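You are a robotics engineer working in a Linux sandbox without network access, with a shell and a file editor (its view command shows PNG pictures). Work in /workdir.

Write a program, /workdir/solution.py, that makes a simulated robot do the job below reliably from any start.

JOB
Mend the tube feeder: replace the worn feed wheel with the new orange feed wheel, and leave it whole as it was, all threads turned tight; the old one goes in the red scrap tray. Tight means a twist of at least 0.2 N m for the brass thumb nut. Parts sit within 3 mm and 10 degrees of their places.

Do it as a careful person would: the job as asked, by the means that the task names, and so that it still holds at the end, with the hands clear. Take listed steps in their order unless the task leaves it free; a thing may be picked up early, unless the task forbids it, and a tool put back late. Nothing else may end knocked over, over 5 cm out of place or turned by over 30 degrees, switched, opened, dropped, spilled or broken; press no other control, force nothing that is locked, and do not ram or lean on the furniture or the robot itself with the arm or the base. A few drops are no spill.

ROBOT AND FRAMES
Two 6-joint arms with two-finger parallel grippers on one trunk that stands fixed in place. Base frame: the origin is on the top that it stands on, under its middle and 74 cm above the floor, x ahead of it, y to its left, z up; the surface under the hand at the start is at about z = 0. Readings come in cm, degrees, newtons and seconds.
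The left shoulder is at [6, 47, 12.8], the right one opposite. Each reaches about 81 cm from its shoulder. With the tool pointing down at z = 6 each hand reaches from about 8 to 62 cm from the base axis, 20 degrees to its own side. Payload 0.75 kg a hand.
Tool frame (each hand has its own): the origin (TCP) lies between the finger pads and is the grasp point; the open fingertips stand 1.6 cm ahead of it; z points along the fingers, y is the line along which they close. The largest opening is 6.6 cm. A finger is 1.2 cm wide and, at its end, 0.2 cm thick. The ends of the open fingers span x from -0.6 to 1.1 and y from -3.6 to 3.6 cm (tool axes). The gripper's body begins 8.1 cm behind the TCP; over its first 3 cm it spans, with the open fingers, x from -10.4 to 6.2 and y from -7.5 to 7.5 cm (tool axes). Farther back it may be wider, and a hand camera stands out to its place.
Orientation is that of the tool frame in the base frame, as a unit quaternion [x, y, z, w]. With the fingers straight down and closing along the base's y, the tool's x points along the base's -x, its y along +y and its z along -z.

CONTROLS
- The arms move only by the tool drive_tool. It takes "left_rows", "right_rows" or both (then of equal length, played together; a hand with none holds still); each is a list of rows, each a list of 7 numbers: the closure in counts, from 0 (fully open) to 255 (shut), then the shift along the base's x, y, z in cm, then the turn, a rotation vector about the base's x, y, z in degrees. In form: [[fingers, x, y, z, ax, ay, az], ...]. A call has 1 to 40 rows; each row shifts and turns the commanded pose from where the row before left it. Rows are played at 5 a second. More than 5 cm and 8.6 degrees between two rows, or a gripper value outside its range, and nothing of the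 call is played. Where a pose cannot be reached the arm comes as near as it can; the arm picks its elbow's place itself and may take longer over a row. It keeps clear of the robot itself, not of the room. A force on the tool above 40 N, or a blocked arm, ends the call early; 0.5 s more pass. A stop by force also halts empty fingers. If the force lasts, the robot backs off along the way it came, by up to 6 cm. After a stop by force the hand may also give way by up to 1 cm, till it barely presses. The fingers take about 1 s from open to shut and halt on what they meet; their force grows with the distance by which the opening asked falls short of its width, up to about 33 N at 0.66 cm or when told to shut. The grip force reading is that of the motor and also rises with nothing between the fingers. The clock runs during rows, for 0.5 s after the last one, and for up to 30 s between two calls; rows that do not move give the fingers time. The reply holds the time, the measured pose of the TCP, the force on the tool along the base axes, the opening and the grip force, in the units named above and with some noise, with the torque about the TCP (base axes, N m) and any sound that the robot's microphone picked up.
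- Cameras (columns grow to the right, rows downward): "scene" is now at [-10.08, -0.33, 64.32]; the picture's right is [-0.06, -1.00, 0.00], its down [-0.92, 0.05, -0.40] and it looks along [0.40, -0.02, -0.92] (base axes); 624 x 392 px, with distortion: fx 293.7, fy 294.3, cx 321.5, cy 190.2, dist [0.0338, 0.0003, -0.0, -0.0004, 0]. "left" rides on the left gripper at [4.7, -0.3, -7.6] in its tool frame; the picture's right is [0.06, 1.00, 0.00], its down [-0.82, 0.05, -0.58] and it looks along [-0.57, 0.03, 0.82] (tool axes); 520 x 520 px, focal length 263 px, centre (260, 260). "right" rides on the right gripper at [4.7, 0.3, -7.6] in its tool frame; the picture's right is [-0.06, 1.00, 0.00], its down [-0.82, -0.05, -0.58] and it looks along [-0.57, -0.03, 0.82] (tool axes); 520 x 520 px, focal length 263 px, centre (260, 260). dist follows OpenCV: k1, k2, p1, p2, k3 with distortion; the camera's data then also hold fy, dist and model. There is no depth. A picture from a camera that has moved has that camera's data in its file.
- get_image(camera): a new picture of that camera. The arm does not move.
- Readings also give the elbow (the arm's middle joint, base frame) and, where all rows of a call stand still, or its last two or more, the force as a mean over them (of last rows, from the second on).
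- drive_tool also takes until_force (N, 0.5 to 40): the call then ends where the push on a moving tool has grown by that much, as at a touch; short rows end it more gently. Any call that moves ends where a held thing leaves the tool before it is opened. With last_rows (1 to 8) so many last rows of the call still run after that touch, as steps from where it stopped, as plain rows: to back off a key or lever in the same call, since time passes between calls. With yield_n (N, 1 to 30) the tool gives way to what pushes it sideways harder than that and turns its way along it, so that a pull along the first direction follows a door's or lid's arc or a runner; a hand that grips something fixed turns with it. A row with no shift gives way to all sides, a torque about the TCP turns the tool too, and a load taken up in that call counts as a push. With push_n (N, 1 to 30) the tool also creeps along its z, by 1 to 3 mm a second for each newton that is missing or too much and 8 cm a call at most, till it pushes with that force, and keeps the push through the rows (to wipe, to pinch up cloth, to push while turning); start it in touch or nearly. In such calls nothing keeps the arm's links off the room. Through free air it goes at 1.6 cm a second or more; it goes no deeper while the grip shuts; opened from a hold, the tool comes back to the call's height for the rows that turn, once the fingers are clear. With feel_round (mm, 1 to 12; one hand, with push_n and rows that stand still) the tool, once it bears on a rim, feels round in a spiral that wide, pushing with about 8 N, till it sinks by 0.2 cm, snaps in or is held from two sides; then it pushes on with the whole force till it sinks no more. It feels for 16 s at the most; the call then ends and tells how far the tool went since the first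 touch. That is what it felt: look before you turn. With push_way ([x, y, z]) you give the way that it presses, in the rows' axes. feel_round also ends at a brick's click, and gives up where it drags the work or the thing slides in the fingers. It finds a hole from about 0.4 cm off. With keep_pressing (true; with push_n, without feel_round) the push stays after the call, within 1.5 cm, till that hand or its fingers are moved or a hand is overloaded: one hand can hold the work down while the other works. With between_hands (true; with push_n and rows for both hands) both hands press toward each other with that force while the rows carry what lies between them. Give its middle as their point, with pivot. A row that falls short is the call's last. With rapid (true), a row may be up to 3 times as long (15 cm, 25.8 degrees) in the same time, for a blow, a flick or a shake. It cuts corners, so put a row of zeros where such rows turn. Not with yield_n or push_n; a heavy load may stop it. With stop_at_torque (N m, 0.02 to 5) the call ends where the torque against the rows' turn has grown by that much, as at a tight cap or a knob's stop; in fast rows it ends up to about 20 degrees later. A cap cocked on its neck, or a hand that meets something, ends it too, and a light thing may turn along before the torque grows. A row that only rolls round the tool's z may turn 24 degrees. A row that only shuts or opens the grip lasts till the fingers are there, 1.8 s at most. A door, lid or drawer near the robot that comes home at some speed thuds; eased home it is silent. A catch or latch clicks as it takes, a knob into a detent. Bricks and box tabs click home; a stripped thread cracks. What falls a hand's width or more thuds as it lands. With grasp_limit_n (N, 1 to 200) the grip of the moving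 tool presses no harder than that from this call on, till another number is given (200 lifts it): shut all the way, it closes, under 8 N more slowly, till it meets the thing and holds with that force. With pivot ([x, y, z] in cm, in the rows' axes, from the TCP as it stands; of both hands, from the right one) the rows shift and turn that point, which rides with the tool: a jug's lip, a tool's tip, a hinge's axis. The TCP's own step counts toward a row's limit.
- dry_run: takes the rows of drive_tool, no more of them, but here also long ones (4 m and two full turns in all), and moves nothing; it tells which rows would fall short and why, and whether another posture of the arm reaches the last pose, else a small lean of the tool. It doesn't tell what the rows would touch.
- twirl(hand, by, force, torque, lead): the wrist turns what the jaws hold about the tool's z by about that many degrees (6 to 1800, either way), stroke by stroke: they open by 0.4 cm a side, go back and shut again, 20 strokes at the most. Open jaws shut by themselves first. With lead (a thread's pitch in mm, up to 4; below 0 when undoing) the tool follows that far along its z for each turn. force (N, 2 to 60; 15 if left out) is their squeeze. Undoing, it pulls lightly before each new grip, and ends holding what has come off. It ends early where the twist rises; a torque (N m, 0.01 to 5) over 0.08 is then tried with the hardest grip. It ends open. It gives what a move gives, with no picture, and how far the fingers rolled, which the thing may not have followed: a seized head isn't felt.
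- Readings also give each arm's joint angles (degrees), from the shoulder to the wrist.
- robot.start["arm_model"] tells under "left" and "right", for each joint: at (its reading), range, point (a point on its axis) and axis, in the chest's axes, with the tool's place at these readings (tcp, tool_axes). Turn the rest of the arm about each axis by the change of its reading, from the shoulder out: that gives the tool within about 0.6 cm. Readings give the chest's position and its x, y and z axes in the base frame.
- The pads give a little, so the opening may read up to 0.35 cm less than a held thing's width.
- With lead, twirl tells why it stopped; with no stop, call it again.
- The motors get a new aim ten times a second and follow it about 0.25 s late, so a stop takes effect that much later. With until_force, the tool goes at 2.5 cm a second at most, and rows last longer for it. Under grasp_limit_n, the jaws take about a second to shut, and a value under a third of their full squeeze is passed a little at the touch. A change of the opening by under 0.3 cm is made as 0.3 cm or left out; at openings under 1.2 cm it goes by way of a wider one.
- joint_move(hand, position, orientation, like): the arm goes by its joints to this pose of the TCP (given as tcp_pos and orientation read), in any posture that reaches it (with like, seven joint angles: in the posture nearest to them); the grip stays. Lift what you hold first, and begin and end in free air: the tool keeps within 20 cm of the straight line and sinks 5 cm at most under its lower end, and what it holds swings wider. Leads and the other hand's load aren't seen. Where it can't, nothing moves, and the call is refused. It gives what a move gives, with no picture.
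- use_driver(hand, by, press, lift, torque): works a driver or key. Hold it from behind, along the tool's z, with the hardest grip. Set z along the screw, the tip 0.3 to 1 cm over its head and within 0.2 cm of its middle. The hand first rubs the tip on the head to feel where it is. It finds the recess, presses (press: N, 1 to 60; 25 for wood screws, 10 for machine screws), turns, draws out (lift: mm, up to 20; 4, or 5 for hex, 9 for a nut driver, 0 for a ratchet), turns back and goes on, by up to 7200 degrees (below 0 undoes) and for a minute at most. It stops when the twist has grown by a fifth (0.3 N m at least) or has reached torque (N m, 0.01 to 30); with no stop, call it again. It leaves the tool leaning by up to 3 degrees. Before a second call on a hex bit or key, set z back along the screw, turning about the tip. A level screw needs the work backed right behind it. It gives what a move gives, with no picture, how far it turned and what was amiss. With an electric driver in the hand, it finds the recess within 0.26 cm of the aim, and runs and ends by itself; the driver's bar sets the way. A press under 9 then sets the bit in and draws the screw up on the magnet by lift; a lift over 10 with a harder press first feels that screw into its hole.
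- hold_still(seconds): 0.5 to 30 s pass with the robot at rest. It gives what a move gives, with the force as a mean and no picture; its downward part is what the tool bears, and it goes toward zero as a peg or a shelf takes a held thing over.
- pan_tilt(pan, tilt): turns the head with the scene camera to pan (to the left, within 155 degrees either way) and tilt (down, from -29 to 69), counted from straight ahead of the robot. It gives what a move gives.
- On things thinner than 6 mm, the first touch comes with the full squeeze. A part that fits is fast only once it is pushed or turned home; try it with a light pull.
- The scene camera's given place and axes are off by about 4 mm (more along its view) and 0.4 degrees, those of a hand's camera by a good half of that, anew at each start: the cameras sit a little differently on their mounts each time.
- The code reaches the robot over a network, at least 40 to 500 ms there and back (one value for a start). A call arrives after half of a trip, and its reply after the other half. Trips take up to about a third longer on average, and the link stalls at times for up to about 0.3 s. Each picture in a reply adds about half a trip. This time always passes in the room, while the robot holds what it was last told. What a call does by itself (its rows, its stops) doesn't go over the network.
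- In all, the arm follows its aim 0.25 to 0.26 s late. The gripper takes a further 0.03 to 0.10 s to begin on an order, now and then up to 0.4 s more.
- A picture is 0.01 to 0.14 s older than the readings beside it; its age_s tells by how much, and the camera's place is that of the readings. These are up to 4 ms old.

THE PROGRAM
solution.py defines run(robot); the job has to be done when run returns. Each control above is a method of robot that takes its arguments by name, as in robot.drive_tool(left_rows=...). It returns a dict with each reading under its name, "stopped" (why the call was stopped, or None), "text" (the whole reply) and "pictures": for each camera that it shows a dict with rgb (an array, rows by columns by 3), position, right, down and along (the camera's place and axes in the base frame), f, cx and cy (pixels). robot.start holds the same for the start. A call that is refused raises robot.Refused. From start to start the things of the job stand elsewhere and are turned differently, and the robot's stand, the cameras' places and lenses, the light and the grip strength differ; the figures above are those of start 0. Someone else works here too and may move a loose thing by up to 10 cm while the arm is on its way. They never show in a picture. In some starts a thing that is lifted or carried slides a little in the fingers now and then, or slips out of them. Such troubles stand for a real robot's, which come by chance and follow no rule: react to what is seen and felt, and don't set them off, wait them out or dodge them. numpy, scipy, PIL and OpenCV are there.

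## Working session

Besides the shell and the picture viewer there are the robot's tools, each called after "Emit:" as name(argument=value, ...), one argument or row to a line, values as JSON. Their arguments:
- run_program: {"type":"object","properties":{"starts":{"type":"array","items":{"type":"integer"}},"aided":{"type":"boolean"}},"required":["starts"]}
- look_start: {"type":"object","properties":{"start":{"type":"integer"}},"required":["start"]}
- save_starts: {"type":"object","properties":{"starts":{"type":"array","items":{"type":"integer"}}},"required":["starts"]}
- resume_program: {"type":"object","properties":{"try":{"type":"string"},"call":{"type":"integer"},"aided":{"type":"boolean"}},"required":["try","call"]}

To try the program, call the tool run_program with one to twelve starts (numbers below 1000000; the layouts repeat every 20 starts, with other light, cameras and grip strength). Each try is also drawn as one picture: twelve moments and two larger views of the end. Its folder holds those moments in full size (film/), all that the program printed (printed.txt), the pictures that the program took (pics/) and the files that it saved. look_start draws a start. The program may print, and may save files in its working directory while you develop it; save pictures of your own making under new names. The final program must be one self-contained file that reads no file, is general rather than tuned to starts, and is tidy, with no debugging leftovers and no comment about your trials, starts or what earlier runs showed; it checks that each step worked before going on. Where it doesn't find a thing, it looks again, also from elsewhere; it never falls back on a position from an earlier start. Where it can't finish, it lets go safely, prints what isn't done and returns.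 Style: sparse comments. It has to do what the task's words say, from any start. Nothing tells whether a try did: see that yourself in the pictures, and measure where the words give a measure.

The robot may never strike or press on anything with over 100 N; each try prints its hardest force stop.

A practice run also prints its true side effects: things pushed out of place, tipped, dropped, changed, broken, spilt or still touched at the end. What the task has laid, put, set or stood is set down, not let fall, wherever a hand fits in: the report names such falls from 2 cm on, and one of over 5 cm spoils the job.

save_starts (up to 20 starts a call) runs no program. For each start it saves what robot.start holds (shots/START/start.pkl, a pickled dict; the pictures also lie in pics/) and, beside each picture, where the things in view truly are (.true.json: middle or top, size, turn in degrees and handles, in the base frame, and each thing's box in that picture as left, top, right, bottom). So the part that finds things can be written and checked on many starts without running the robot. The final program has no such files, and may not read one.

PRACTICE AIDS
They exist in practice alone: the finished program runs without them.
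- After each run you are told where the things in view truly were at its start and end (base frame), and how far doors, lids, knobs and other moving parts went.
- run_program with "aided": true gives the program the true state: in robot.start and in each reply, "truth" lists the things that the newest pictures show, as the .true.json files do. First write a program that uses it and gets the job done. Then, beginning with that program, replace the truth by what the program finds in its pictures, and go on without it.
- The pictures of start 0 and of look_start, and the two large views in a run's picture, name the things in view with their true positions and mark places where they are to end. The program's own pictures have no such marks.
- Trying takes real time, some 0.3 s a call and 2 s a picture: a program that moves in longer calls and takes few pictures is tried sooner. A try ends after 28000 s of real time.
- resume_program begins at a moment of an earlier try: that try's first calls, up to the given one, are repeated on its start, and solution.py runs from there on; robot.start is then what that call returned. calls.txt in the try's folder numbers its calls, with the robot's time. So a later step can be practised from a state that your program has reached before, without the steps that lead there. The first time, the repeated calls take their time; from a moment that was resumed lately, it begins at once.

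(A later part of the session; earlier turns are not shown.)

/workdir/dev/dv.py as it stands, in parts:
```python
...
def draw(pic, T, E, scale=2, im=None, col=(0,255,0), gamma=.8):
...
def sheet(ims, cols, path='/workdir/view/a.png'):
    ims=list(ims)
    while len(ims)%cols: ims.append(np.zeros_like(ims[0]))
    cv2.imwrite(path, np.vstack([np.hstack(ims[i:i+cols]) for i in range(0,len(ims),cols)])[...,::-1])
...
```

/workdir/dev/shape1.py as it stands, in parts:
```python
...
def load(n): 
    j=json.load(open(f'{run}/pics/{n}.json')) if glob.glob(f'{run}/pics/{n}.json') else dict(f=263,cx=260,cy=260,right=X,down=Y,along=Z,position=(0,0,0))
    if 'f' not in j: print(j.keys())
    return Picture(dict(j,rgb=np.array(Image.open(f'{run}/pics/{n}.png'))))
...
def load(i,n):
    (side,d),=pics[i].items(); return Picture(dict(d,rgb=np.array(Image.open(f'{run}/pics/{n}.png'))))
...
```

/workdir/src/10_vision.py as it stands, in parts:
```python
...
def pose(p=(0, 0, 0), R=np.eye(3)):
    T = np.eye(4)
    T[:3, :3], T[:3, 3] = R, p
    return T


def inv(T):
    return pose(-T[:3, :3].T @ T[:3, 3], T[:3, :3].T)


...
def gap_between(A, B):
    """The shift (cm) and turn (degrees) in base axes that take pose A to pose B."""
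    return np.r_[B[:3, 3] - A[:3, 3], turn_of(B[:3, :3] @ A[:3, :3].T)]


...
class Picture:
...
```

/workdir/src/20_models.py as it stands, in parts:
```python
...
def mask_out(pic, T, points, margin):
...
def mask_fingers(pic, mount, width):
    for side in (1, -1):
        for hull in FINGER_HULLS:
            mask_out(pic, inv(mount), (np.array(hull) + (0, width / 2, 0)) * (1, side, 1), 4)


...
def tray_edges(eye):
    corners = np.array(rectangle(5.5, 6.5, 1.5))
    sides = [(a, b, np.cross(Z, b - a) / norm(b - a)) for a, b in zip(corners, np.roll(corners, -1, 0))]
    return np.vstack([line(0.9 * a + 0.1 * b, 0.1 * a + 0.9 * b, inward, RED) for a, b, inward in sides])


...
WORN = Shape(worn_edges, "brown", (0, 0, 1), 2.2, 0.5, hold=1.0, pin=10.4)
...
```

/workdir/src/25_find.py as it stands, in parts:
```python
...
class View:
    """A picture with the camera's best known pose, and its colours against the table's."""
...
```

```bash
cd /workdir && sed -n '240,275p;455,480p' runs/010_start1/log.txt | cut -c1-190; grep "tighten\|do up\|on stud\|turned" runs/010_start1/log.txt runs/010_start18/log.txt | cut -c1-170
```

```text
[288 p44] look right True 0.89 120 [ 0.09 -0.05  0.03 -0.01 -0.07 -0.05] at [ 0.04  2.5  13.25] 91 O[16.0,2.3,1.0]/-108/0 S[22.3,-11.6,0.8]/-45/0 O[33.0,-12.3,6.6]/-90/0 S[33.0,-12.3,8.4]/-9
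[290 p44] travel right [ 34.84 -36.25   8.51] 15 via None 15.2
[292 p45] held worn wheel 0.72 83 [0.19 0.   1.1 ] change [ 0.    0.   -0.    0.01  0.09  0.  ] 4.26
[292 p45] look right False 1.0 17 [ 0.02 -0.04 -0.06  0.05 -0.05  0.05] at [  2.2  -26.32   8.9 ] 15 O[16.0,2.3,1.0]/-108/0 S[22.3,-11.6,0.8]/-45/0 O[33.0,-12.3,6.6]/-90/0 S[33.0,-12.3,8.4]/
[292 p45]   find red 0.93 0.67 42 [ 33.8  -37.4    1.72] 0.1
[292 p45] spot scrap tray [ 33.8  -37.4    1.72] [-0.86 -1.11  0.22  0.    0.    0.13]
[294 p45] travel right [ 33.97 -37.36   8.51] 16 via None 9.0
[296 p46] held worn wheel 0.68 78 [0.21 0.01 1.02] change [ 0.02  0.   -0.08  0.07 -0.63  0.  ] 4.26
[296 p46] look right False 1.0 11 [ 0.01 -0.02 -0.03  0.03 -0.03  0.03] at [  1.34 -27.24   8.4 ] 15 O[16.0,2.3,1.0]/-108/0 S[22.3,-11.6,0.8]/-45/0 O[33.0,-12.3,6.6]/-90/0 S[33.0,-12.3,8.4]/
[296 p46]   find red 0.69 0.09 5 [ 32.91 -37.5    1.48] -126.0
[296 p46]   find red 0.7 0.4 32 [ 34.74 -39.6    1.66] -179.8
[296 p46]   find red 0.52 0.51 26 [ 34.72 -31.14   1.62] -179.9
[296 p46]   find red 0.41 0.18 7 [ 27.2  -36.31   1.48] 90.1
[296 p46] spot scrap tray [ 34.72 -31.14   1.62] [ 0.92  6.26 -0.1   0.    0.   -0.08]
[298 p46] travel right [ 34.9  -31.04   8.42] 30 via None 8.4
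[300 p47] held worn wheel 0.73 84 [0.2 0.  1.1] change [-0.01 -0.    0.08 -0.11  0.62  0.  ] 4.26
[300 p47] look right True 0.99 47 [-0.   -0.35  0.05  0.71 -0.24 -0.06] at [  2.1  -21.04   8.06] 31 O[16.0,2.3,1.0]/-108/0 S[22.3,-11.6,0.8]/-45/0 O[33.0,-12.3,6.6]/-90/0 S[33.0,-12.3,8.4]/
[300 p47]   find red 0.46 0.04 1 [ 33.98 -32.59   1.45] 102.4
[300 p47]   find red 0.87 0.67 23 [ 34.81 -36.07   1.69] 0.4
[300 p47]   find red 0.38 0.02 0 [ 27.74 -33.97   1.5 ] 49.4
[300 p47] spot scrap tray [ 34.81 -36.07   1.69] [ 0.09 -4.93  0.07  0.    0.    0.35]
[301 p47] TROUBLE the tray has moved O[16.0,2.3,1.0]/-108/0 S[22.3,-11.6,0.8]/-45/0 O[33.0,-12.3,6.6]/-90/0 S[33.0,-12.3,8.4]/-90/0 B[12.2,-17.6,0.5]/-90/0 N[20.4,-5.6,1.0]/5/0 N[20.4,-17.8,
[301 p47] ==== bring worn wheel hand -> tray robot 440s real 635s
[302 p47] travel right [ 20. -35.  26.] 0 via None 26.0
[304 p48]   find red 0.76 0.66 83 [ 34.67 -36.29   1.55] -179.9
[304 p48] stock scrap tray 1.5 [ 34.67 -36.29   1.55] -180
[304 p48]   find brass 0.99 0.94 105 [20.18 -5.98  0.98] 0.0
[304 p48] stock left thumb nut 1.5 [20.18 -5.98  0.98] 75
[304 p48]   find brass 1.0 0.91 101 [ 20.28 -18.14   0.98] 0.0
[304 p48] stock right thumb nut 1.5 [ 20.28 -18.14   0.98] 60
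[304 p48]   find pale 1.0 0.95 254 [ 12.08 -17.99   0.48] 0.2
[304 p48] stock bridge 1.5 [ 12.08 -17.99   0.48] 0
[304 p48]   find black 0.94 0.71 71 [ 22.14 -11.92   0.8 ] 0.0
[304 p48] stock spacer 1.5 [ 22.14 -11.92   0.8 ] 45
[304 p48]   find orange 0.9 0.88 172 [15.9   1.94  0.99] -0.0
[304 p48] stock new wheel 1.5 [15.9   1.94  0.99] 0
[467 p83] stock scrap tray 1.5 [ 34.62 -36.27   1.57] -180
[467 p83]   find brass 1.0 0.94 104 [20.18 -5.98  0.99] 0.0
[467 p83] stock left thumb nut 1.5 [20.18 -5.98  0.99] 75
[467 p83]   find brass 1.0 0.91 101 [ 20.28 -18.14   0.98] 0.0
[467 p83] stock right thumb nut 1.5 [ 20.28 -18.14   0.98] 60
[467 p83]   find pale 1.0 0.95 254 [ 12.08 -17.99   0.49] 0.2
[467 p83] stock bridge 1.5 [ 12.08 -17.99   0.49] 0
[468 p83] grasp bridge right 0.2 yaw 90 lean 0
[470 p83] travel right [ 12.08 -17.74   6.25] 90 via None 26.9
[472 p84] look right False 0.0 0 [ 0.  0.  0. -0. -0. -0.] at [-20.93  -8.     6.34] 90 O[33.0,-7.7,6.6]/-96/0 S[33.0,-7.7,8.4]/-61/0 O[33.0,-12.3,6.6]/-90/0 S[33.0,-12.3,8.4]/-90/0 B[12.2,-
[472 p84]   find pale 1.0 0.91 196 [ 11.83 -17.78   0.42] 0.0
[472 p84]   find pale 0.39 0.11 23 [ 12.46 -18.75   0.48] 5.2
[472 p84] spot bridge [ 11.83 -17.78   0.42] [-0.24  0.21 -0.08  0.    0.   -0.15]
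[474 p85] look right False 0.0 0 [-0.  0.  0.  0. -0.  0.] at [-20.92  -7.37   4.99] 90 O[33.0,-7.7,6.6]/-96/0 S[33.0,-7.7,8.4]/-61/0 O[33.0,-12.3,6.6]/-90/0 S[33.0,-12.3,8.4]/-90/0 B[12.2,-
[474 p85]   find pale 1.0 0.91 189 [ 11.84 -17.84   0.42] 0.2
[474 p85] spot bridge [ 11.84 -17.84   0.42] [ 0.   -0.06  0.01  0.    0.    0.15]
[478 p85] drive_tool STOPPED stopped in row 2 (right hand): the force on the tool passed its limit at 42 N (the readings are from after the stop); the commanded pose is now the measured one
[478 p85] TROUBLE the right arm was stopped: stopped in row 2 (right hand): the force on the tool passed its limit at 42 N (the readings are from after the stop); the commanded pose is now t
[478 p85] ==== bring bridge table -> feeder robot 649s real 910s
[479 p85] travel right [ 20. -35.  26.] 0 via None 26.0
[481 p86]   find red 0.76 0.66 83 [ 34.62 -36.28   1.57] -179.8
[481 p86] stock scrap tray 1.5 [ 34.62 -36.28   1.57] -180
[481 p86]   find brass 1.0 0.93 104 [20.18 -5.99  0.98] 0.0
[481 p86] stock left thumb nut 1.5 [20.18 -5.99  0.98] 75
[481 p86]   find brass 1.0 0.91 100 [ 20.28 -18.14   0.98] 0.0
[481 p86] stock right thumb nut 1.5 [ 20.28 -18.14   0.98] 60
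runs/010_start1/log.txt:[566 p104] on stud (0, 0) -0.09 10.4
runs/010_start1/log.txt:[567 p104] turned [0.04 0.01 1.69] 8.5 0.06258206468363264
runs/010_start1/log.txt:[577 p104] do up [ 0.05 -0.07  1.67] 298 2.7 0.08995616181204515
runs/010_start1/log.txt:[581 p104] do up [ 0.03 -0.04  1.86] 299 2.67 0.06574219940466973
runs/010_start1/log.txt:[583 p104] do up [ 0.01 -0.19  1.74] 298 2.7 0.06772959528373178
runs/010_start1/log.txt:[587 p104] do up [0.05 0.   1.37] 298 2.67 0.06068519684567181
runs/010_start1/log.txt:[590 p104] do up [0.05 0.01 1.42] 299 2.67 0.05458902039435628
runs/010_start1/log.txt:[592 p104] do up [ 0.03 -0.05  1.44] 298 2.7 0.0819012029382919
runs/010_start1/log.txt:[594 p104] do up [-0.16 -0.18  1.43] 151 2.67 -0.12640708879180496
runs/010_start1/log.txt:[611 p105] tighten 0.045573459545133845 [0.14 0.15 0.21 0.24 0.19 0.25 0.19 0.34]
runs/010_start1/log.txt:[653 p114] on stud (0, 0) -0.04 11.3
runs/010_start1/log.txt:[654 p114] turned [-0.04 -0.02  1.87] 5.9 0.08093218349115186
runs/010_start1/log.txt:[665 p114] do up [-0.09  0.06  1.68] 299 2.7 0.0700341524797779
runs/010_start1/log.txt:[671 p114] do up [-0.1   0.06  1.8 ] 298 2.7 0.07245061445244926
runs/010_start1/log.txt:[675 p114] do up [-0.07  0.19  1.5 ] 298 2.67 0.11310063052308099
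runs/010_start1/log.txt:[679 p114] do up [-0.06  0.03  1.57] 298 2.7 0.11144429290316513
runs/010_start1/log.txt:[685 p114] do up [-0.1   0.02  1.46] 299 2.7 0.11353855192597266
runs/010_start1/log.txt:[689 p114] do up [-0.07  0.15  1.04] 297 2.64 0.09087639384957316
runs/010_start1/log.txt:[692 p114] do up [-0.38 -0.29  1.07] 159 2.67 -0.1500752855192322
runs/010_start1/log.txt:[709 p115] tighten 0.04914321458417778 [0.1  0.16 0.18 0.25 0.24 0.27 0.26 0.28]
runs/010_start18/log.txt:[552 p99] on stud (0, 0) -0.01 11.9
runs/010_start18/log.txt:[553 p99] turned [0.1  0.01 1.84] 5.7 0.10283425533084467
runs/010_start18/log.txt:[565 p99] do up [-0.01  0.07  1.66] 298 2.66 0.08243911017321724
runs/010_start18/log.txt:[568 p99] do up [-0.02  0.06  1.67] 298 2.68 0.11897062268378088
runs/010_start18/log.txt:[573 p99] do up [0.02 0.03 1.49] 298 2.7 0.047877799425994585
runs/010_start18/log.txt:[576 p99] do up [ 0.1  -0.    1.47] 299 2.67 0.08988944140394407
runs/010_start18/log.txt:[580 p99] do up [-0.    0.05  1.33] 298 2.68 0.06431826457888988
runs/010_start18/log.txt:[583 p99] do up [0.02 0.05 1.34] 299 2.68 0.06616915671413644
runs/010_start18/log.txt:[585 p99] do up [ 0.06 -0.04  1.13] 151 2.68 -0.23372926600379176
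runs/010_start18/log.txt:[599 p100] tighten 0.07150461135702796 [0.17 0.21 0.25 0.18 0.26 0.26 0.3  0.24]
runs/010_start18/log.txt:[633 p109] on stud (0, 0) -0.09 12.3
runs/010_start18/log.txt:[634 p109] turned [-0.07  0.01  1.81] 13.4 0.027559130767213818
runs/010_start18/log.txt:[644 p109] do up [-0.04  0.02  1.7 ] 298 2.68 0.048856098903849045
runs/010_start18/log.txt:[651 p109] do up [ 0.09 -0.02  1.92] 298 2.68 0.09568720208651858
runs/010_start18/log.txt:[654 p109] do up [-0.05  0.02  1.58] 298 2.68 0.07823081520750501
runs/010_start18/log.txt:[657 p109] do up [-0.01  0.02  1.44] 298 2.7 0.08874047715568367
runs/010_start18/log.txt:[659 p109] do up [-0.04  0.01  1.36] 297 2.68 0.06691150377828459
runs/010_start18/log.txt:[663 p109] do up [ 0.07 -0.01  1.57] 298 2.67 0.0864743348108094
runs/010_start18/log.txt:[667 p109] do up [-0.17  0.23  1.01] 158 2.68 -0.2005683762692507
runs/010_start18/log.txt:[682 p110] tighten 0.03853692223621183 [0.15 0.18 0.18 0.23 0.23 0.24 0.23 0.28]
```

```bash
cd /workdir && sed -n '255,325p' runs/010_start0/log.txt | cut -c1-170; cat runs/010_start18/printed.txt | tail -30; ls runs/010_start18
```

```text
[294 p48] stock left thumb nut 1.5 [20.02 23.99  0.95] -60
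[294 p48]   find brass 0.9 0.87 96 [ 29.73 -10.29   0.97] 0.0
[294 p48] stock right thumb nut 1.5 [ 29.73 -10.29   0.97] 60
[294 p48]   find pale 1.0 0.93 248 [ 2.08 19.91  0.45] 120.1
[294 p48] stock bridge 1.5 [ 2.08 19.91  0.45] -60
[294 p48]   find black 0.89 0.62 61 [27.45 10.03  0.79] 0.0
[294 p48] stock spacer 1.5 [27.45 10.03  0.79] 45
[294 p48]   find orange 1.0 0.88 172 [ 9.56 -0.98  1.  ] 0.1
[294 p48] stock new wheel 1.5 [ 9.56 -0.98  1.  ] 0
[295 p48] grasp new wheel left 14.6 yaw 20 lean 0
[297 p48] travel left [ 9.8  -0.89  6.5 ] 20 via None 26.4
[299 p49] look left True 0.81 165 [-0.08  0.13  0.07 -0.24  0.99 -0.19] at [-8.51 -5.56  6.43] 19 O[9.6,-1.2,1.0]/-19/0 S[28.0,9.9,0.8]/-45/0 O[18.0,2.7,6.6]/-90/0 S[18.0
[299 p49]   find orange 1.0 0.87 161 [ 9.35 -0.96  1.18] 8.3
[299 p49] spot new wheel [ 9.35 -0.96  1.18] [-0.21  0.02  0.18  0.    0.    8.23]
[303 p50] look left True 0.78 177 [-0.02  0.04  0.06 -0.13  0.41 -0.21] at [-8.32 -6.17  5.85] 28 O[9.6,-1.2,1.0]/-19/0 S[28.0,9.9,0.8]/-45/0 O[18.0,2.7,6.6]/-90/0 S[18.0
[303 p50]   find orange 1.0 0.88 162 [ 9.33 -0.96  1.17] 12.5
[303 p50] spot new wheel [ 9.33 -0.96  1.17] [-0.02  0.   -0.01  0.    0.    4.18]
[310 p51] look left True 0.75 101 [-0.09  0.03 -0.03 -0.2   0.1  -0.16] at [-8.73 -6.07  2.08] 32 O[9.6,-1.2,1.0]/-19/0 S[28.0,9.9,0.8]/-45/0 O[18.0,2.7,6.6]/-90/0 S[18.0
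[310 p51] TROUBLE the new wheel isn't where it was seen O[9.6,-1.2,1.0]/-19/0 S[28.0,9.9,0.8]/-45/0 O[18.0,2.7,6.6]/-90/0 S[18.0,2.7,8.4]/-90/0 B[2.1,19.6,0.5]/-150/0 N[2
[310 p51] ==== bring new wheel table -> feeder robot 494s real 692s
[311 p51] travel left [20. 35. 26.] 0 via None 26.0
[313 p52]   find red 1.0 0.82 103 [ 19.59 -21.53   1.68] -0.2
[313 p52] stock scrap tray 1.5 [ 19.59 -21.53   1.68] 0
[313 p52]   find brass 1.0 0.76 84 [20.02 23.98  0.95] 0.0
[313 p52] stock left thumb nut 1.5 [20.02 23.98  0.95] -60
[313 p52]   find brass 0.9 0.87 96 [ 29.73 -10.3    0.97] 0.0
[313 p52] stock right thumb nut 1.5 [ 29.73 -10.3    0.97] 60
[313 p52]   find pale 1.0 0.93 248 [ 2.08 19.91  0.45] 120.1
[313 p52] stock bridge 1.5 [ 2.08 19.91  0.45] -60
[313 p52]   find black 0.9 0.63 63 [27.46 10.03  0.79] 0.0
[313 p52] stock spacer 1.5 [27.46 10.03  0.79] 45
[313 p52]   find orange 1.0 0.88 172 [ 9.56 -0.98  1.  ] 0.0
[313 p52] stock new wheel 1.5 [ 9.56 -0.98  1.  ] 0
[314 p52] grasp new wheel left 14.6 yaw 20 lean 0
[316 p52] travel left [ 9.8  -0.89  6.5 ] 20 via None 26.7
[318 p53] look left True 0.81 163 [ 0.08  0.    0.02  0.09  0.26 -0.06] at [-7.98 -5.85  6.17] 20 O[9.6,-1.2,1.0]/-19/0 S[28.0,9.9,0.8]/-45/0 O[18.0,2.7,6.6]/-90/0 S[18.0
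[318 p53]   find orange 1.0 0.86 158 [ 9.31 -0.96  1.19] 8.4
[318 p53] spot new wheel [ 9.31 -0.96  1.19] [-0.25  0.01  0.19  0.    0.    8.4 ]
[322 p54] look left True 0.77 177 [-0.03  0.02  0.06 -0.26  0.18 -0.15] at [-8.53 -6.04  5.74] 29 O[9.6,-1.2,1.0]/-19/0 S[28.0,9.9,0.8]/-45/0 O[18.0,2.7,6.6]/-90/0 S[18.0
[322 p54]   find orange 1.0 0.85 159 [ 9.33 -0.95  1.18] 12.2
[322 p54] spot new wheel [ 9.33 -0.95  1.18] [ 0.01  0.01 -0.01  0.    0.    3.78]
[329 p55] look left True 0.7 103 [-0.07 -0.01 -0.02  0.09 -0.14  0.05] at [-8.63 -6.1   2.23] 32 O[9.6,-1.2,1.0]/-19/0 S[28.0,9.9,0.8]/-45/0 O[18.0,2.7,6.6]/-90/0 S[18.0,
[329 p55] TROUBLE the new wheel isn't where it was seen O[9.6,-1.2,1.0]/-19/0 S[28.0,9.9,0.8]/-45/0 O[18.0,2.7,6.6]/-90/0 S[18.0,2.7,8.4]/-90/0 B[2.1,19.6,0.5]/-150/0 N[2
[329 p55] ==== bring new wheel table -> feeder robot 523s real 717s
[330 p55] travel left [20. 35. 26.] 0 via None 26.0
[332 p56]   find red 1.0 0.83 104 [ 19.58 -21.51   1.71] -0.2
[332 p56] stock scrap tray 1.5 [ 19.58 -21.51   1.71] 0
[332 p56]   find brass 1.0 0.76 84 [20.02 23.98  0.95] 0.0
[332 p56] stock left thumb nut 1.5 [20.02 23.98  0.95] -60
[332 p56]   find brass 0.9 0.87 97 [ 29.72 -10.3    0.97] 0.0
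[332 p56] stock right thumb nut 1.5 [ 29.72 -10.3    0.97] 60
[332 p56]   find pale 1.0 0.93 248 [ 2.08 19.91  0.45] 120.1
[332 p56] stock bridge 1.5 [ 2.08 19.91  0.45] -60
[332 p56]   find black 0.9 0.63 62 [27.44 10.02  0.79] 0.0
[332 p56] stock spacer 1.5 [27.44 10.02  0.79] 45
[332 p56]   find orange 1.0 0.88 172 [ 9.56 -0.98  0.99] 0.0
[332 p56] stock new wheel 1.5 [ 9.56 -0.98  0.99] 0
[333 p56] grasp new wheel left 14.6 yaw 20 lean 0
[335 p56] travel left [ 9.8  -0.89  6.5 ] 20 via None 26.5
[337 p57] look left True 0.81 160 [0.05 0.   0.01 0.13 0.14 0.03] at [-8.03 -6.09  6.05] 20 O[9.6,-1.2,1.0]/-19/0 S[28.0,9.9,0.8]/-45/0 O[18.0,2.7,6.6]/-90/0 S[18.0,2.7,8
[337 p57]   find orange 1.0 0.86 158 [ 9.3  -0.96  1.21] 12.1
[337 p57] spot new wheel [ 9.3  -0.96  1.21] [-0.26  0.02  0.21  0.    0.   12.04]
[338 p57] grasp new wheel left 31.7 yaw -158 lean 0
[340 p57] travel left [ 9.07 -1.05  6.71] -158 via None 13.7
[342 p58] look left True 0.99 83 [-0.03  0.07  0.11  0.15 -0.89  0.35] at [-8.74 -6.18  6.83] -158 O[9.6,-1.2,1.0]/-19/0 S[28.0,9.9,0.8]/-45/0 O[18.0,2.7,6.6]/-90/0 S[18.
[342 p58]   find orange 1.0 0.84 156 [ 9.41 -0.92  1.1 ] 13.0
[342 p58] spot new wheel [ 9.41 -0.92  1.1 ] [ 0.1   0.04 -0.1   0.    0.    0.92]
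[346 p59] look left True 0.97 76 [-0.06  0.03  0.08  0.08 -0.68  0.16] at [-8.67 -6.22  5.66] -157 O[9.6,-1.2,1.0]/-19/0 S[28.0,9.9,0.8]/-45/0 O[18.0,2.7,6.6]/-90/0 S[18.
[346 p59]   find orange 1.0 0.83 153 [ 9.43 -0.92  1.06] 12.8
[346 p59] spot new wheel [ 9.43 -0.92  1.06] [ 0.02  0.   -0.04  0.    0.   -0.23]
[349 p60] look left True 0.97 56 [ 0.02  0.09 -0.08 -0.5  -0.54 -0.09] at [-8.75 -6.07  1.78] -157 O[9.6,-1.2,1.0]/-19/0 S[28.0,9.9,0.8]/-45/0 O[18.0,2.7,6.6]/-90/0 S[18.
The feeder is mended.
calls.txt
film
film.png
log.pkl
log.txt
pics
printed.txt
solution.py
```

```bash
cd /workdir && cat dev/show.py dev/dv.py; python3 dev/show.py 010_start0 "[50,51,58,60]" 4 "(0,520,0,520,1)" 2>&1 | tail -3; python3 - <<'E'
import pickle,numpy as np
np.set_printoptions(precision=2,suppress=True,linewidth=200)
log,views=pickle.load(open('runs/010_start1/log.pkl','rb'))
for i in range(470,479):
    n,k,o,p=log[i]
    if n=='drive_tool':
        print(i,np.array(k['right_rows'])); print(o['right_tcp_pos'],o['right_force'],o['right_torque'],o['right_joint angles']); 
        if o['stopped']: print(o['text'][:900])
    else: print(i,n)
E
```

```text
import sys,glob,cv2,numpy as np
run=sys.argv[1]; sel=sys.argv[2]; cols=int(sys.argv[3]) if len(sys.argv)>3 else 3
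crop=eval(sys.argv[4]) if len(sys.argv)>4 else (0,520,0,520,1)
fs=[f for f in sorted(glob.glob(f'/workdir/runs/{run}/pics/*.png'),key=lambda f:int(f.split('/')[-1].split('_')[0])) if not f.split('/')[-1].startswith('000')]
print(len(fs)); idx=eval(sel); ims=[]
for i in idx:
    im=cv2.imread(fs[i])
    if 'scene' in fs[i]: im=cv2.resize(im[:,116:508],(520,520))
    else: im=im[::-1,::-1]
    im=im[crop[0]:crop[1],crop[2]:crop[3]]; im=cv2.resize((255*(im/255.)**.8).astype(np.uint8),None,fx=crop[4],fy=crop[4],interpolation=cv2.INTER_CUBIC if crop[4]>1 else cv2.INTER_AREA)
    cv2.putText(im,f'{i}:'+fs[i].split('/')[-1][:-4],(4,16),0,.5,(0,255,255)); ims.append(im)
while len(ims)%cols: ims.append(0*ims[0])
cv2.imwrite('/workdir/view/a.png',np.vstack([np.hstack(ims[i:i+cols]) for i in range(0,len(ims),cols)]))
import glob, pickle, sys, json
VERB=[True]
def say(*a):
    if VERB[0]: print(*a)
def TRUTH(): return ''
def CLOCK(): return ''
for f in sorted(glob.glob('/workdir/src/[0-7]*.py')): exec(compile(open(f).read(), f, 'exec'))
np.set_printoptions(precision=2, suppress=True, linewidth=170)
def draw(pic, T, E, scale=2, im=None, col=(0,255,0), gamma=.8):
    if im is None:
        im=cv2.resize((255*(pic.rgb/255.)**gamma).astype(np.uint8),None,fx=scale,fy=scale,interpolation=cv2.INTER_CUBIC)
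    E,uv,n=project_edges(pic,T,E)
    if len(E)==0: return im
    off,st=match_edges(pic,E,uv,n,.7)
    for p,o,s in zip(uv,off,st):
        q=np.rint((p+.5)*scale-.5).astype(int)
        c=col if s>.3 and abs(o)<.8 else (255,0,255)
        cv2.rectangle(im,(q[0],q[1]),(q[0]+1,q[1]+1),c,-1)
    return im
def sheet(ims, cols, path='/workdir/view/a.png'):
    ims=list(ims)
    while len(ims)%cols: ims.append(np.zeros_like(ims[0]))
    cv2.imwrite(path, np.vstack([np.hstack(ims[i:i+cols]) for i in range(0,len(ims),cols)])[...,::-1])
def tool_of(o,side): return pose(o[side+'_tcp_pos'],Rotation.from_quat(o[side+'_orientation']).as_matrix())
131
470 [[88.    0.14  0.24  0.22  0.09 -0.23  0.83]
 [88.    0.    0.    0.    0.    0.    0.  ]
 [88.   -0.56  1.36  0.   -0.33  0.05  6.94]
 [88.   -0.57  1.36  0.   -0.36  0.07  6.95]
 [88.   -0.58  1.37  0.   -0.38  0.09  6.95]
 [88.   -0.58  1.37  0.   -0.41  0.11  6.94]
 [88.   -0.59  1.37  0.   -0.44  0.13  6.94]
 [88.   -0.6   1.37  0.   -0.46  0.14  6.94]
 [88.   -0.61  1.37  0.   -0.49  0.16  6.94]
 [88.   -0.64  1.38 -0.   -0.47  0.26  6.95]
 [88.   -0.63  1.37  0.   -0.51  0.23  6.93]
 [88.   -0.63  1.34  0.   -0.62  0.22  6.92]
 [88.   -0.62  1.36  0.   -0.57  0.21  6.92]
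 [88.   -0.63  1.36  0.   -0.59  0.22  6.91]
 [88.   -0.67  1.16 -0.39 -1.27  0.39  6.91]
 [88.   -0.05 -0.3   0.65  1.25 -0.24 -0.44]
 [88.    0.06  0.27 -2.94 -1.23  0.19  0.25]
 [88.    0.02 -0.03 -2.29 -0.02 -0.06  0.25]
 [88.    0.01 -0.02 -2.29 -0.02 -0.04  0.26]
 [88.   -0.01 -0.02 -2.29 -0.    0.03  0.26]
 [88.   -0.02 -0.02 -2.29  0.    0.06  0.26]
 [88.   -0.03 -0.02 -2.29  0.01  0.08  0.25]
 [88.   -0.04 -0.01 -2.29  0.01  0.1   0.25]
 [88.   -0.04 -0.01 -2.28  0.01  0.13  0.24]
 [88.   -0.05 -0.01 -2.28  0.02  0.15  0.23]
 [88.    0.    0.    0.    0.    0.    0.  ]]
[12.83, -18.14, 6.11] [0.3, 0.7, 2.5] [-0.08, 0.03, 0.0] [79.3, -1.1, 0.0, 125.4, -4.7, 57.5, -11.4]
471 get_image
472 [[88.   -0.03  0.38 -0.59  0.24 -0.12 -0.2 ]
 [88.   -0.01  0.37 -0.59  0.21 -0.11  0.15]
 [88.    0.    0.    0.    0.    0.    0.  ]]
[12.8, -17.5, 4.75] [0.8, -0.5, 2.1] [-0.1, -0.01, 0.09] [79.5, 1.3, 0.0, 125.5, -4.7, 54.5, -11.0]
473 get_image
474 [[88.   -0.1  -0.47 -0.99 -0.67  0.14  0.14]
 [88.   -0.02  0.   -0.66  0.03  0.02  0.13]
 [88.   -0.02  0.   -0.66  0.03  0.02  0.13]
 [88.   -0.02  0.   -0.66  0.03  0.02  0.13]
 [88.   -0.02  0.   -0.66  0.03  0.02  0.12]
 [88.    0.    0.    0.    0.    0.    0.  ]]
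[12.73, -18.0, 1.36] [0.1, -0.3, 10.1] [-0.1, 0.26, 0.05] [79.4, 5.3, 0.0, 128.8, -5.1, 47.6, -10.8]
475 [[88.   -0.    0.57 -0.01  0.39 -0.2   0.28]
 [88.    0.    0.    0.    0.    0.    0.  ]]
[12.74, -17.96, 1.38] [-0.8, -10.9, 16.1] [0.09, 0.45, 0.15] [79.7, 5.6, 0.0, 128.4, -5.5, 48.2, -10.7]
476 [[88.    0.03  0.52 -0.02  0.84  0.15  0.24]
 [88.    0.    0.    0.    0.    0.    0.  ]]
[12.74, -17.95, 1.38] [-0.2, -18.3, 23.5] [-0.07, 0.54, 0.2] [79.7, 5.6, 0.0, 128.3, -5.5, 48.2, -10.9]
477 [[88.    0.05  0.51 -0.01  0.9   0.14 -0.74]
 [88.    0.    0.    0.    0.    0.    0.  ]]
[12.74, -17.95, 1.34] [-0.1, 0.5, 2.3] [0.02, 0.08, -0.02] [79.7, 5.6, 0.0, 128.3, -5.5, 48.2, -11.1]
time_s: 649.0
left_tcp_pos: [20.73, 36.21, 27.35]
left_orientation: [0.01, 0.999, 0.038, -0.002]
left_force: [-0.1, 0.1, 0.2]
left_torque: [0.02, -0.01, -0.07]
left_gripper_width: 6.61
left_grip_force: 0.1
left_joint angles: [39.7, -30.7, 0.0, 109.9, -3.2, 103.7, 37.8]
left_elbow: [-1.91, 53.5, 41.59]
right_tcp_pos: [12.74, -17.95, 1.34]
right_orientation: [0.733, -0.679, 0.039, -0.005]
right_force: [-0.1, 0.5, 2.3]
right_torque: [0.02, 0.08, -0.02]
right_gripper_width: 4.29
right_grip_force: 0.1
right_joint angles: [79.7, 5.6, 0.0, 128.3, -5.5, 48.2, -11.1]
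right_elbow: [7.6, -38.3, 42.09]
right joints allow a turn about the tool's z of: [180.0, -160.0]
chest position: [-0.02, -0.01, 12.81]
chest axes: [[1.0, 0.0, 0.0], [0.0, 1.0, 0.0], [0.0, 0.0, 1.0]]
head pan, tilt: [0.0, 62.9]
stops so far: 1, the hardest at 42 N
stopped in row 2 (right hand): the force on the tool passed its limit 
478 dry_run
```

View /workdir/view/a.png

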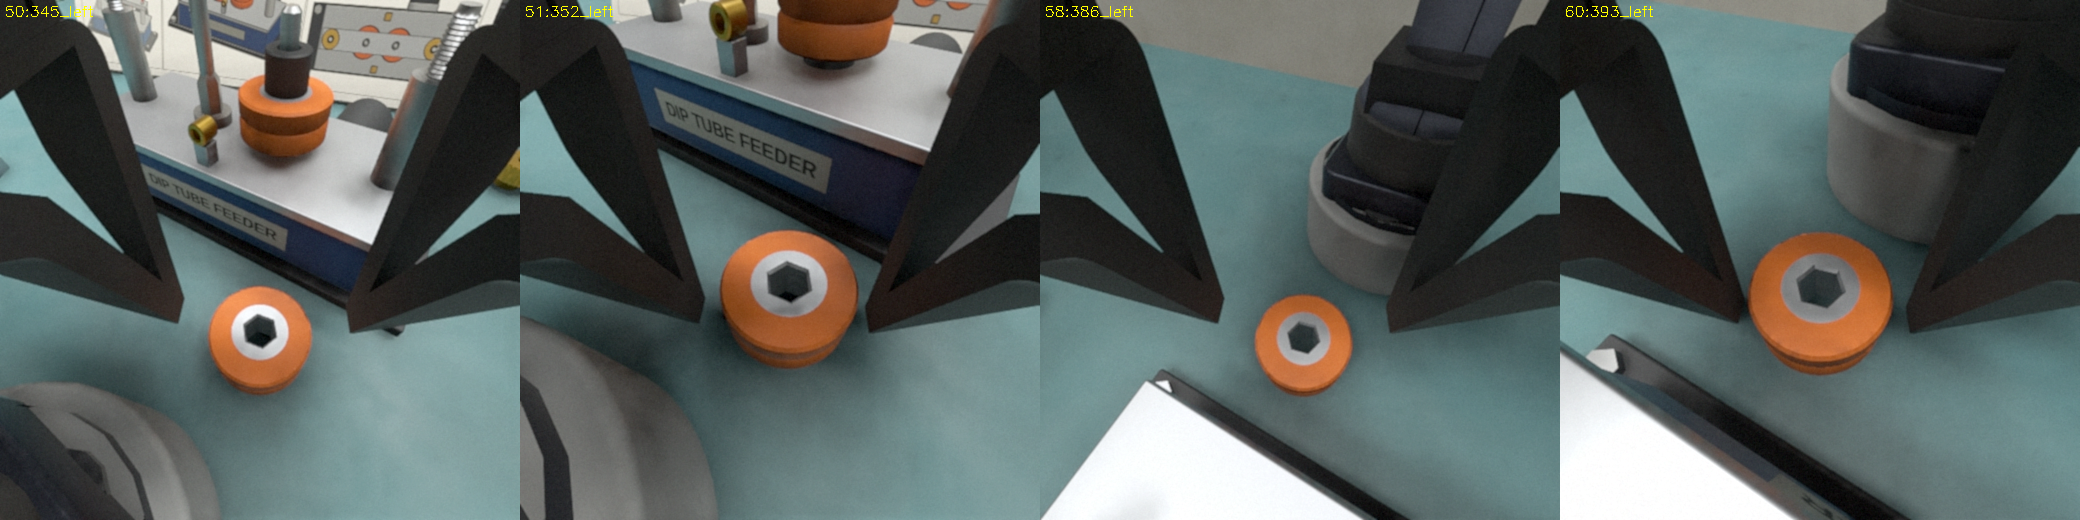

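```bash
cd /workdir && python3 dev/show.py 010_start1 "[45,46,47,48]" 4 "(0,520,0,520,1)" 2>&1 | tail -3; python3 - <<'E'
import pickle,numpy as np
np.set_printoptions(precision=2,suppress=True,linewidth=200)
for r in ('010_start1','010_start18','010_start0','010_start9'):
    log,views=pickle.load(open(f'runs/{r}/log.pkl','rb'))
    F=[]
    for n,k,o,p in log:
        if n=='drive_tool':
            s='left' if 'left_rows' in k else 'right'
            if o[s+'_gripper_width']>0 and k[s+'_rows'][-1][0]<250 and len(k[s+'_rows'])>1: F.append(o[s+'_force']+[o[s+'_tcp_pos'][2]])
    F=np.array(F); print(r,len(F),np.percentile(np.abs(F[:,:2]).max(1),[50,90,97,99,100]),np.percentile(F[:,2],[0,1,3,10,50,90,97,99,100]))
E
```

```text
117
010_start1 240 [ 2.8   8.31 10.38 16.85 22.6 ] [-3.5  -3.46 -3.1  -2.6   0.3   2.7  10.07 19.43 23.9 ]
010_start18 209 [ 2.4  7.1  9.4  9.9 11. ] [-4.8  -3.69 -3.5  -2.8   0.4   2.6   3.33  4.49 10.3 ]
010_start0 201 [ 2.   5.4  8.4 10.4 13.4] [-4.3 -4.3 -3.6 -2.6  1.3  3.1  3.6  4.5  5.6]
010_start9 166 [ 2.    6.    7.8   8.64 10.7 ] [-4.3  -3.84 -3.21 -2.5   1.3   2.8   3.3   3.53  3.7 ]
```

View /workdir/view/a.png

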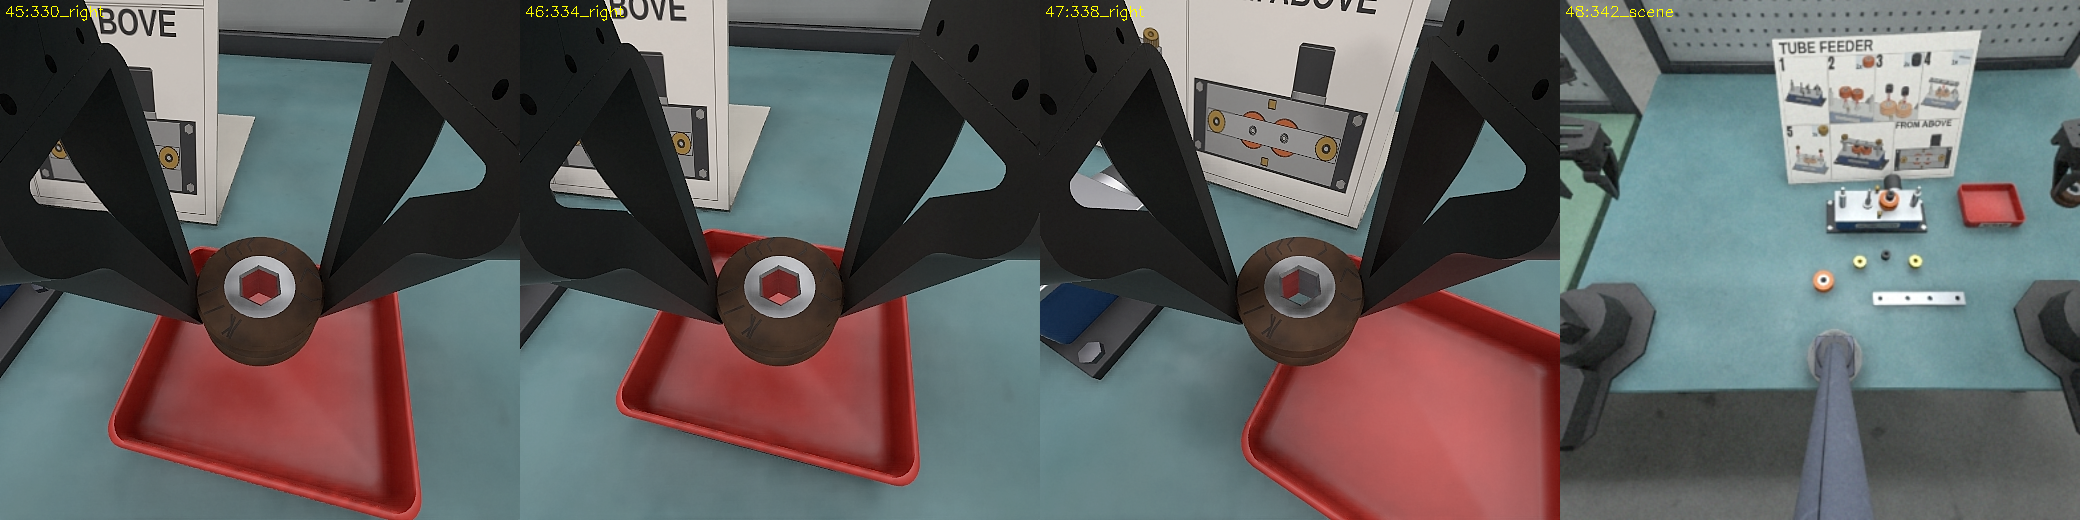

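```bash
cd /workdir && cat > dev/tray1.py <<'E'
exec(open('/workdir/dev/dv.py').read())
def load(run):
    log,views=pickle.load(open(f'/workdir/runs/{run}/log.pkl','rb'))
    fs=[f for f in sorted(glob.glob(f'/workdir/runs/{run}/pics/*.png'),key=lambda f:int(f.split('/')[-1].split('_')[0])) if not f.split('/')[-1].startswith('000')]
    ims=[l for l in log if l[0]=='get_image']
    def get(i):
        n,k,o,p=ims[i]; d=dict(p[k['camera']]); d['rgb']=cv2.imread(fs[i])[...,::-1]
        return Picture(d),views.get(i),o
    return get
if __name__=='__main__':
  out=[]
  for run,idx in (('010_start1',(45,46,47)),('010_start18',(53,54,55))):
    get=load(run)
    for i in idx:
        pic,v,o=get(i); mask_fingers(pic,v['mount'],v['width'])
        t=[t for t in o['truth'] if t['name']=='red scrap tray'][0]; 
        if i==idx[0]: print(t)
        for n,w,pl,h in v['parts']:
            if n==v['held']: mask_out(pic,inv(v['mount'])@h,WORN.hull,3)
        view=View(pic,v['tool']@v['mount'])
        T=pose(t['centre'])
        fit=view.fit(tray_edges,T,(1,1,.25,1,1,10),(14,10,7,4,2.5,1.5,1,.7))
        print(i,fit.share,fit.count,gap_between(T,fit.pose))
        out.append(draw(pic,inv(view.cam)@fit.pose,tray_edges(None),1))
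  sheet(out,3)
E
python3 dev/tray1.py
```

```text
{'name': 'red scrap tray', 'centre': [35.0, -37.0, 1.5], 'size': [13.0, 11.0, 3.0], 'yaw': -90.0, 'tilt': 0, 'foot_top_z': [0.0, 3.0]}
45 0.9972501750186638 76.78826347643711 [-0.29 -0.4   0.22 -0.11  0.15  0.12]
46 0.9921869673630969 80.36714435641085 [-0.28 -0.41  0.2  -0.4   0.05  0.17]
47 0.9925349504460316 32.75365336471904 [-0.18 -0.4   0.19 -0.12 -0.21  0.39]
{'name': 'red scrap tray', 'centre': [35.0, -17.0, 1.5], 'size': [13.0, 11.0, 3.0], 'yaw': -90.0, 'tilt': 0, 'foot_top_z': [0.0, 3.0]}
53 0.9978122976229695 64.85779934549302 [0.3  0.8  0.05 0.02 0.1  0.26]
54 0.9953096726493968 71.66229643075657 [0.33 0.82 0.08 0.02 0.11 0.14]
55 0.9974249860939198 82.78627384579535 [0.32 0.81 0.05 0.07 0.14 0.17]
```

View /workdir/view/a.png

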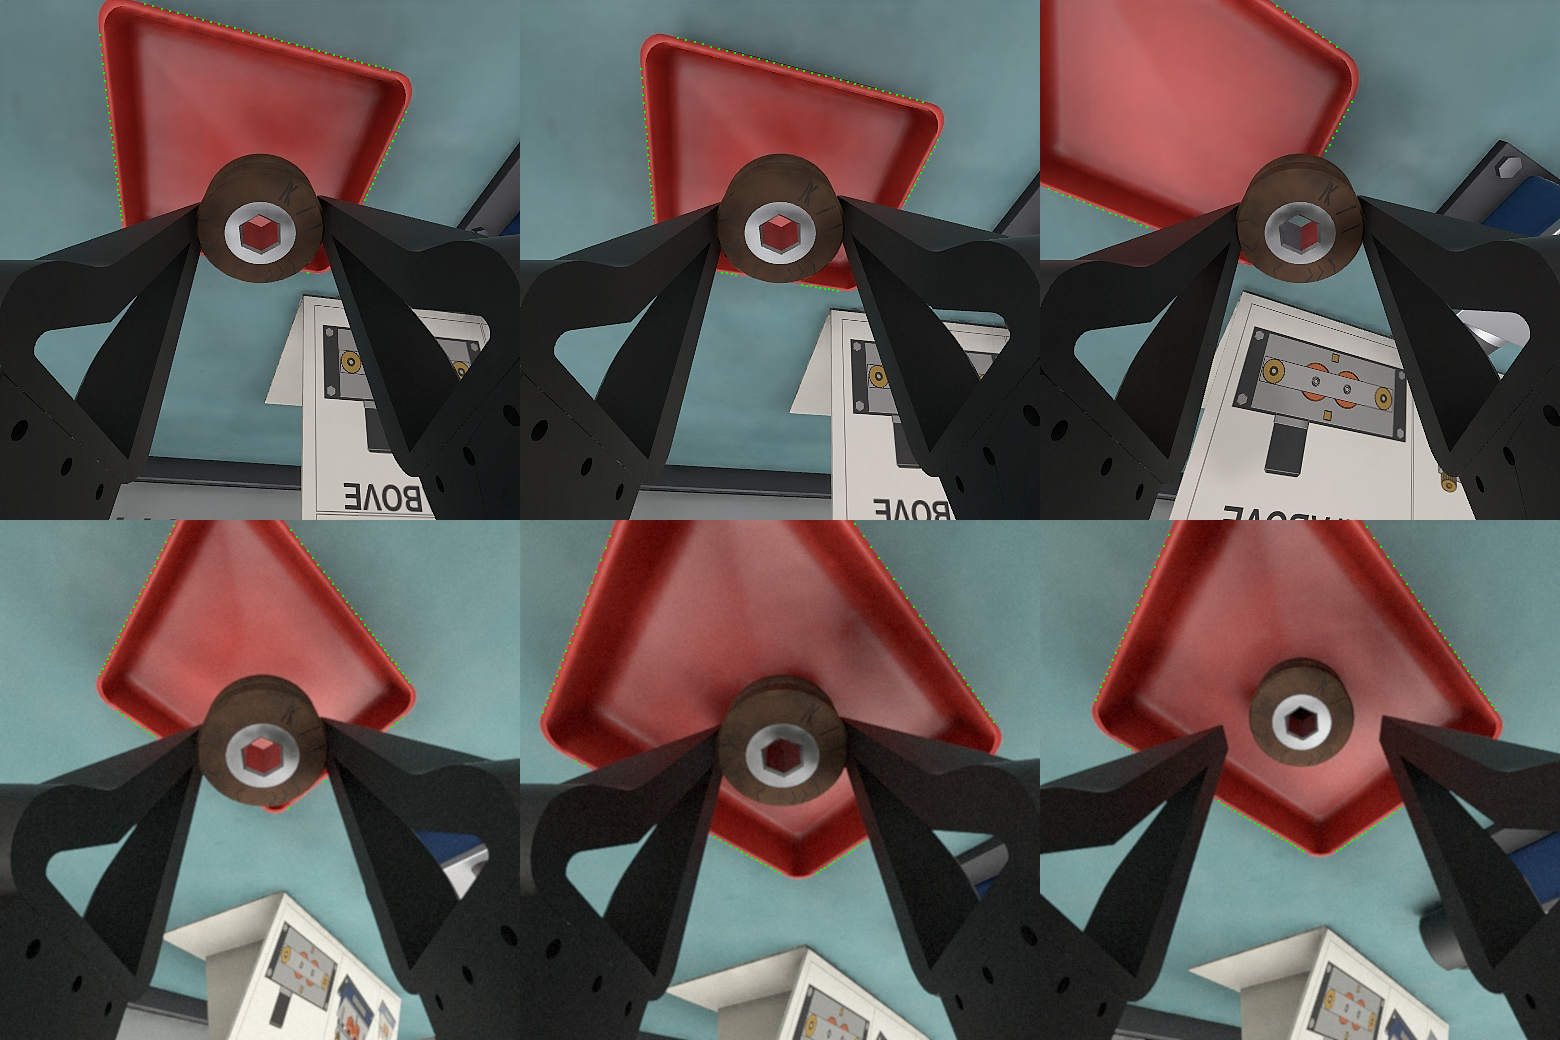

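```bash
cd /workdir && python3 - <<'E'
import pickle,numpy as np
from scipy.spatial.transform import Rotation as R
np.set_printoptions(precision=2,suppress=True,linewidth=200)
for run,a,b in (('010_start18',584,600),('010_start1',691,710)):
  log,views=pickle.load(open(f'runs/{run}/log.pkl','rb'))
  for i in range(a,b):
    n,k,o,p=log[i]
    if n=='drive_tool':
        s='left' if 'left_rows' in k else 'right'
        rows=np.array(k[s+'_rows'])
        print(i,len(rows),rows[-1,0],rows[:,1:].sum(0),'|',o[s+'_joint angles'][-1],o[s+'_torque'],o[s+'_force'],o[s+'_gripper_width'],o[s+'_grip_force'])
E
grep -n "def \|tight" dev/t_thr.py | head -30
```

```text
584 14 255.0 [   0.     -0.     -0.1     8.4   -14.94 -298.42] | -3.0 [0.0, 0.26, -0.24] [3.3, -3.3, 2.2] 2.68 32.6
585 6 100.0 [  0.     0.     0.    -3.66   5.27 101.95] | 99.0 [-0.04, -0.09, -0.04] [2.4, -5.6, 0.3] 3.99 0.2
587 4 100.0 [ 0.    0.    0.    0.29 -0.41 -7.98] | 92.0 [0.01, 0.06, 0.07] [2.2, -5.3, -0.2] 3.99 0.0
588 2 100.0 [ 0.19  0.06  0.81 -1.08 -0.07  0.99] | 92.1 [0.07, 0.01, -0.09] [1.8, -3.2, -1.8] 3.99 0.1
589 2 100.0 [-0.36 -0.19 -0.52  1.23  0.21 -0.76] | 92.3 [-0.07, -0.09, 0.06] [-3.4, 7.2, -1.4] 3.99 0.1
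590 2 255.0 [0. 0. 0. 0. 0. 0.] | 92.3 [-0.16, -0.02, 0.08] [-3.8, 6.3, 0.1] 2.66 32.5
591 4 255.0 [ 0.    0.    0.    0.13 -0.2  -3.99] | 88.7 [-0.19, -0.05, 0.24] [-3.0, 5.2, 1.0] 2.66 32.9
592 4 255.0 [ 0.    0.    0.    0.13 -0.2  -3.99] | 84.8 [-0.07, -0.1, 0.28] [-3.3, 4.9, -0.1] 2.66 33.0
593 4 255.0 [ 0.    0.    0.    0.13 -0.2  -3.99] | 81.0 [-0.34, -0.16, 0.32] [-3.4, 5.3, 0.3] 2.66 32.2
594 4 255.0 [ 0.    0.    0.    0.13 -0.2  -3.99] | 77.0 [-0.16, -0.07, 0.25] [-2.3, 3.6, 0.3] 2.68 32.5
595 4 255.0 [ 0.    0.    0.    0.13 -0.2  -3.99] | 73.1 [-0.26, -0.11, 0.33] [-3.6, 6.2, -1.0] 2.68 32.6
596 4 255.0 [ 0.    0.    0.    0.13 -0.2  -3.99] | 69.2 [-0.24, -0.09, 0.33] [-5.6, 7.1, -0.6] 2.68 33.6
597 4 255.0 [ 0.    0.    0.    0.13 -0.2  -3.99] | 65.2 [-0.21, 0.05, 0.37] [-0.5, -0.6, -0.5] 2.67 33.3
598 4 255.0 [ 0.    0.    0.    0.13 -0.2  -3.99] | 60.8 [-0.03, 0.14, 0.31] [1.1, -1.8, 1.1] 2.66 32.8
599 2 100.0 [0. 0. 0. 0. 0. 0.] | 60.6 [0.04, 0.09, 0.06] [4.2, -7.1, 1.5] 3.96 0.1
691 14 255.0 [   0.01   -0.     -0.1    27.32   -6.34 -297.11] | 10.9 [0.28, 0.07, -0.13] [-2.3, -4.3, 3.4] 2.67 33.6
692 6 100.0 [  0.     0.     0.   -13.85   3.36 109.21] | -99.3 [0.05, 0.01, -0.06] [-3.8, -7.5, -1.4] 4.06 0.1
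694 4 100.0 [ 0.    0.    0.    1.01 -0.24 -7.93] | -92.4 [0.05, -0.07, 0.06] [-4.6, -7.9, -1.5] 4.06 0.0
695 2 100.0 [ 0.59  0.29 -0.34 -0.04  2.4   1.25] | -94.2 [0.07, -0.09, -0.05] [-5.6, -8.3, -1.1] 4.06 0.0
696 2 100.0 [-0.2  -0.19  0.67  1.3   1.1  -0.95] | -94.3 [0.01, -0.06, -0.01] [3.4, 6.6, 0.0] 4.06 0.1
697 2 100.0 [-0.39  0.04  0.31  0.31 -0.19 -0.  ] | -93.9 [-0.01, -0.05, 0.08] [1.6, 4.5, -1.8] 4.06 0.0
698 2 100.0 [-0.05 -0.01  0.26  0.38 -0.21  0.55] | -93.9 [-0.04, 0.0, -0.05] [4.2, 8.7, 0.3] 4.06 0.1
699 2 100.0 [-0.01 -0.07  0.   -0.03 -0.22 -0.36] | -93.9 [-0.04, 0.07, -0.07] [5.4, 8.6, 0.1] 4.06 0.0
700 2 255.0 [0. 0. 0. 0. 0. 0.] | -93.9 [-0.14, 0.1, 0.04] [6.1, 8.5, 1.1] 2.67 32.5
701 4 255.0 [ 0.    0.    0.    0.3   0.02 -3.99] | -90.4 [-0.05, -0.07, 0.15] [4.5, 4.8, -3.4] 2.67 33.5
702 4 255.0 [ 0.    0.    0.    0.3   0.02 -3.99] | -86.5 [0.12, -0.18, 0.22] [1.5, 1.8, 0.1] 2.67 33.0
703 4 255.0 [ 0.    0.    0.    0.3   0.02 -3.99] | -82.9 [-0.04, -0.16, 0.24] [2.6, 3.4, -0.7] 2.67 33.0
704 4 255.0 [ 0.    0.    0.    0.3   0.02 -3.99] | -78.8 [-0.26, 0.06, 0.28] [3.8, 5.4, 0.7] 2.67 33.4
705 4 255.0 [ 0.    0.    0.    0.3   0.02 -3.99] | -74.8 [0.1, -0.04, 0.3] [0.5, -1.4, -1.1] 2.67 32.7
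706 4 255.0 [ 0.    0.    0.    0.3   0.02 -3.99] | -70.8 [-0.01, -0.04, 0.32] [3.0, 3.7, -0.5] 2.67 33.0
707 4 255.0 [ 0.    0.    0.    0.3   0.02 -3.99] | -66.8 [-0.27, 0.15, 0.29] [4.9, 8.1, -0.2] 2.67 33.3
708 4 255.0 [ 0.    0.    0.    0.3   0.02 -3.99] | -62.9 [0.13, -0.14, 0.34] [0.4, -0.9, -6.5] 2.67 33.3
709 2 100.0 [0. 0. 0. 0. 0. 0.] | -62.2 [-0.03, -0.02, 0.11] [1.2, 2.5, -1.1] 3.97 0.1
2:def run(robot):
6:def main(robot):
12:    def nut(): return [t[1:] for t in things(robot.truth) if 'nut' in t[0] and t[1][1]>F[1,3]]
13:    def track(a,wide=False):
18:    def go(a,p,yaw,fine=True):
22:    def rep(t=''): o=robot.log[-1][2]; say(t,o.get('time_s'),a.tool[:3,3]-F[:3,3],'yaw',round(a.yaw,1),'w',a.width,'F',o.get('left_force'),'tw',round(a.twist,2),'slack',a.slack,extra(o).split('left joints allow')[0])
59:    def at(zn): return upright(F[:3,3]+(0,8,zn)+off,a.yaw)
74:    for i in range(9): a.send(a.roll_rows(0,-4)+a.jaw_rows(0)); rep('tight')
```

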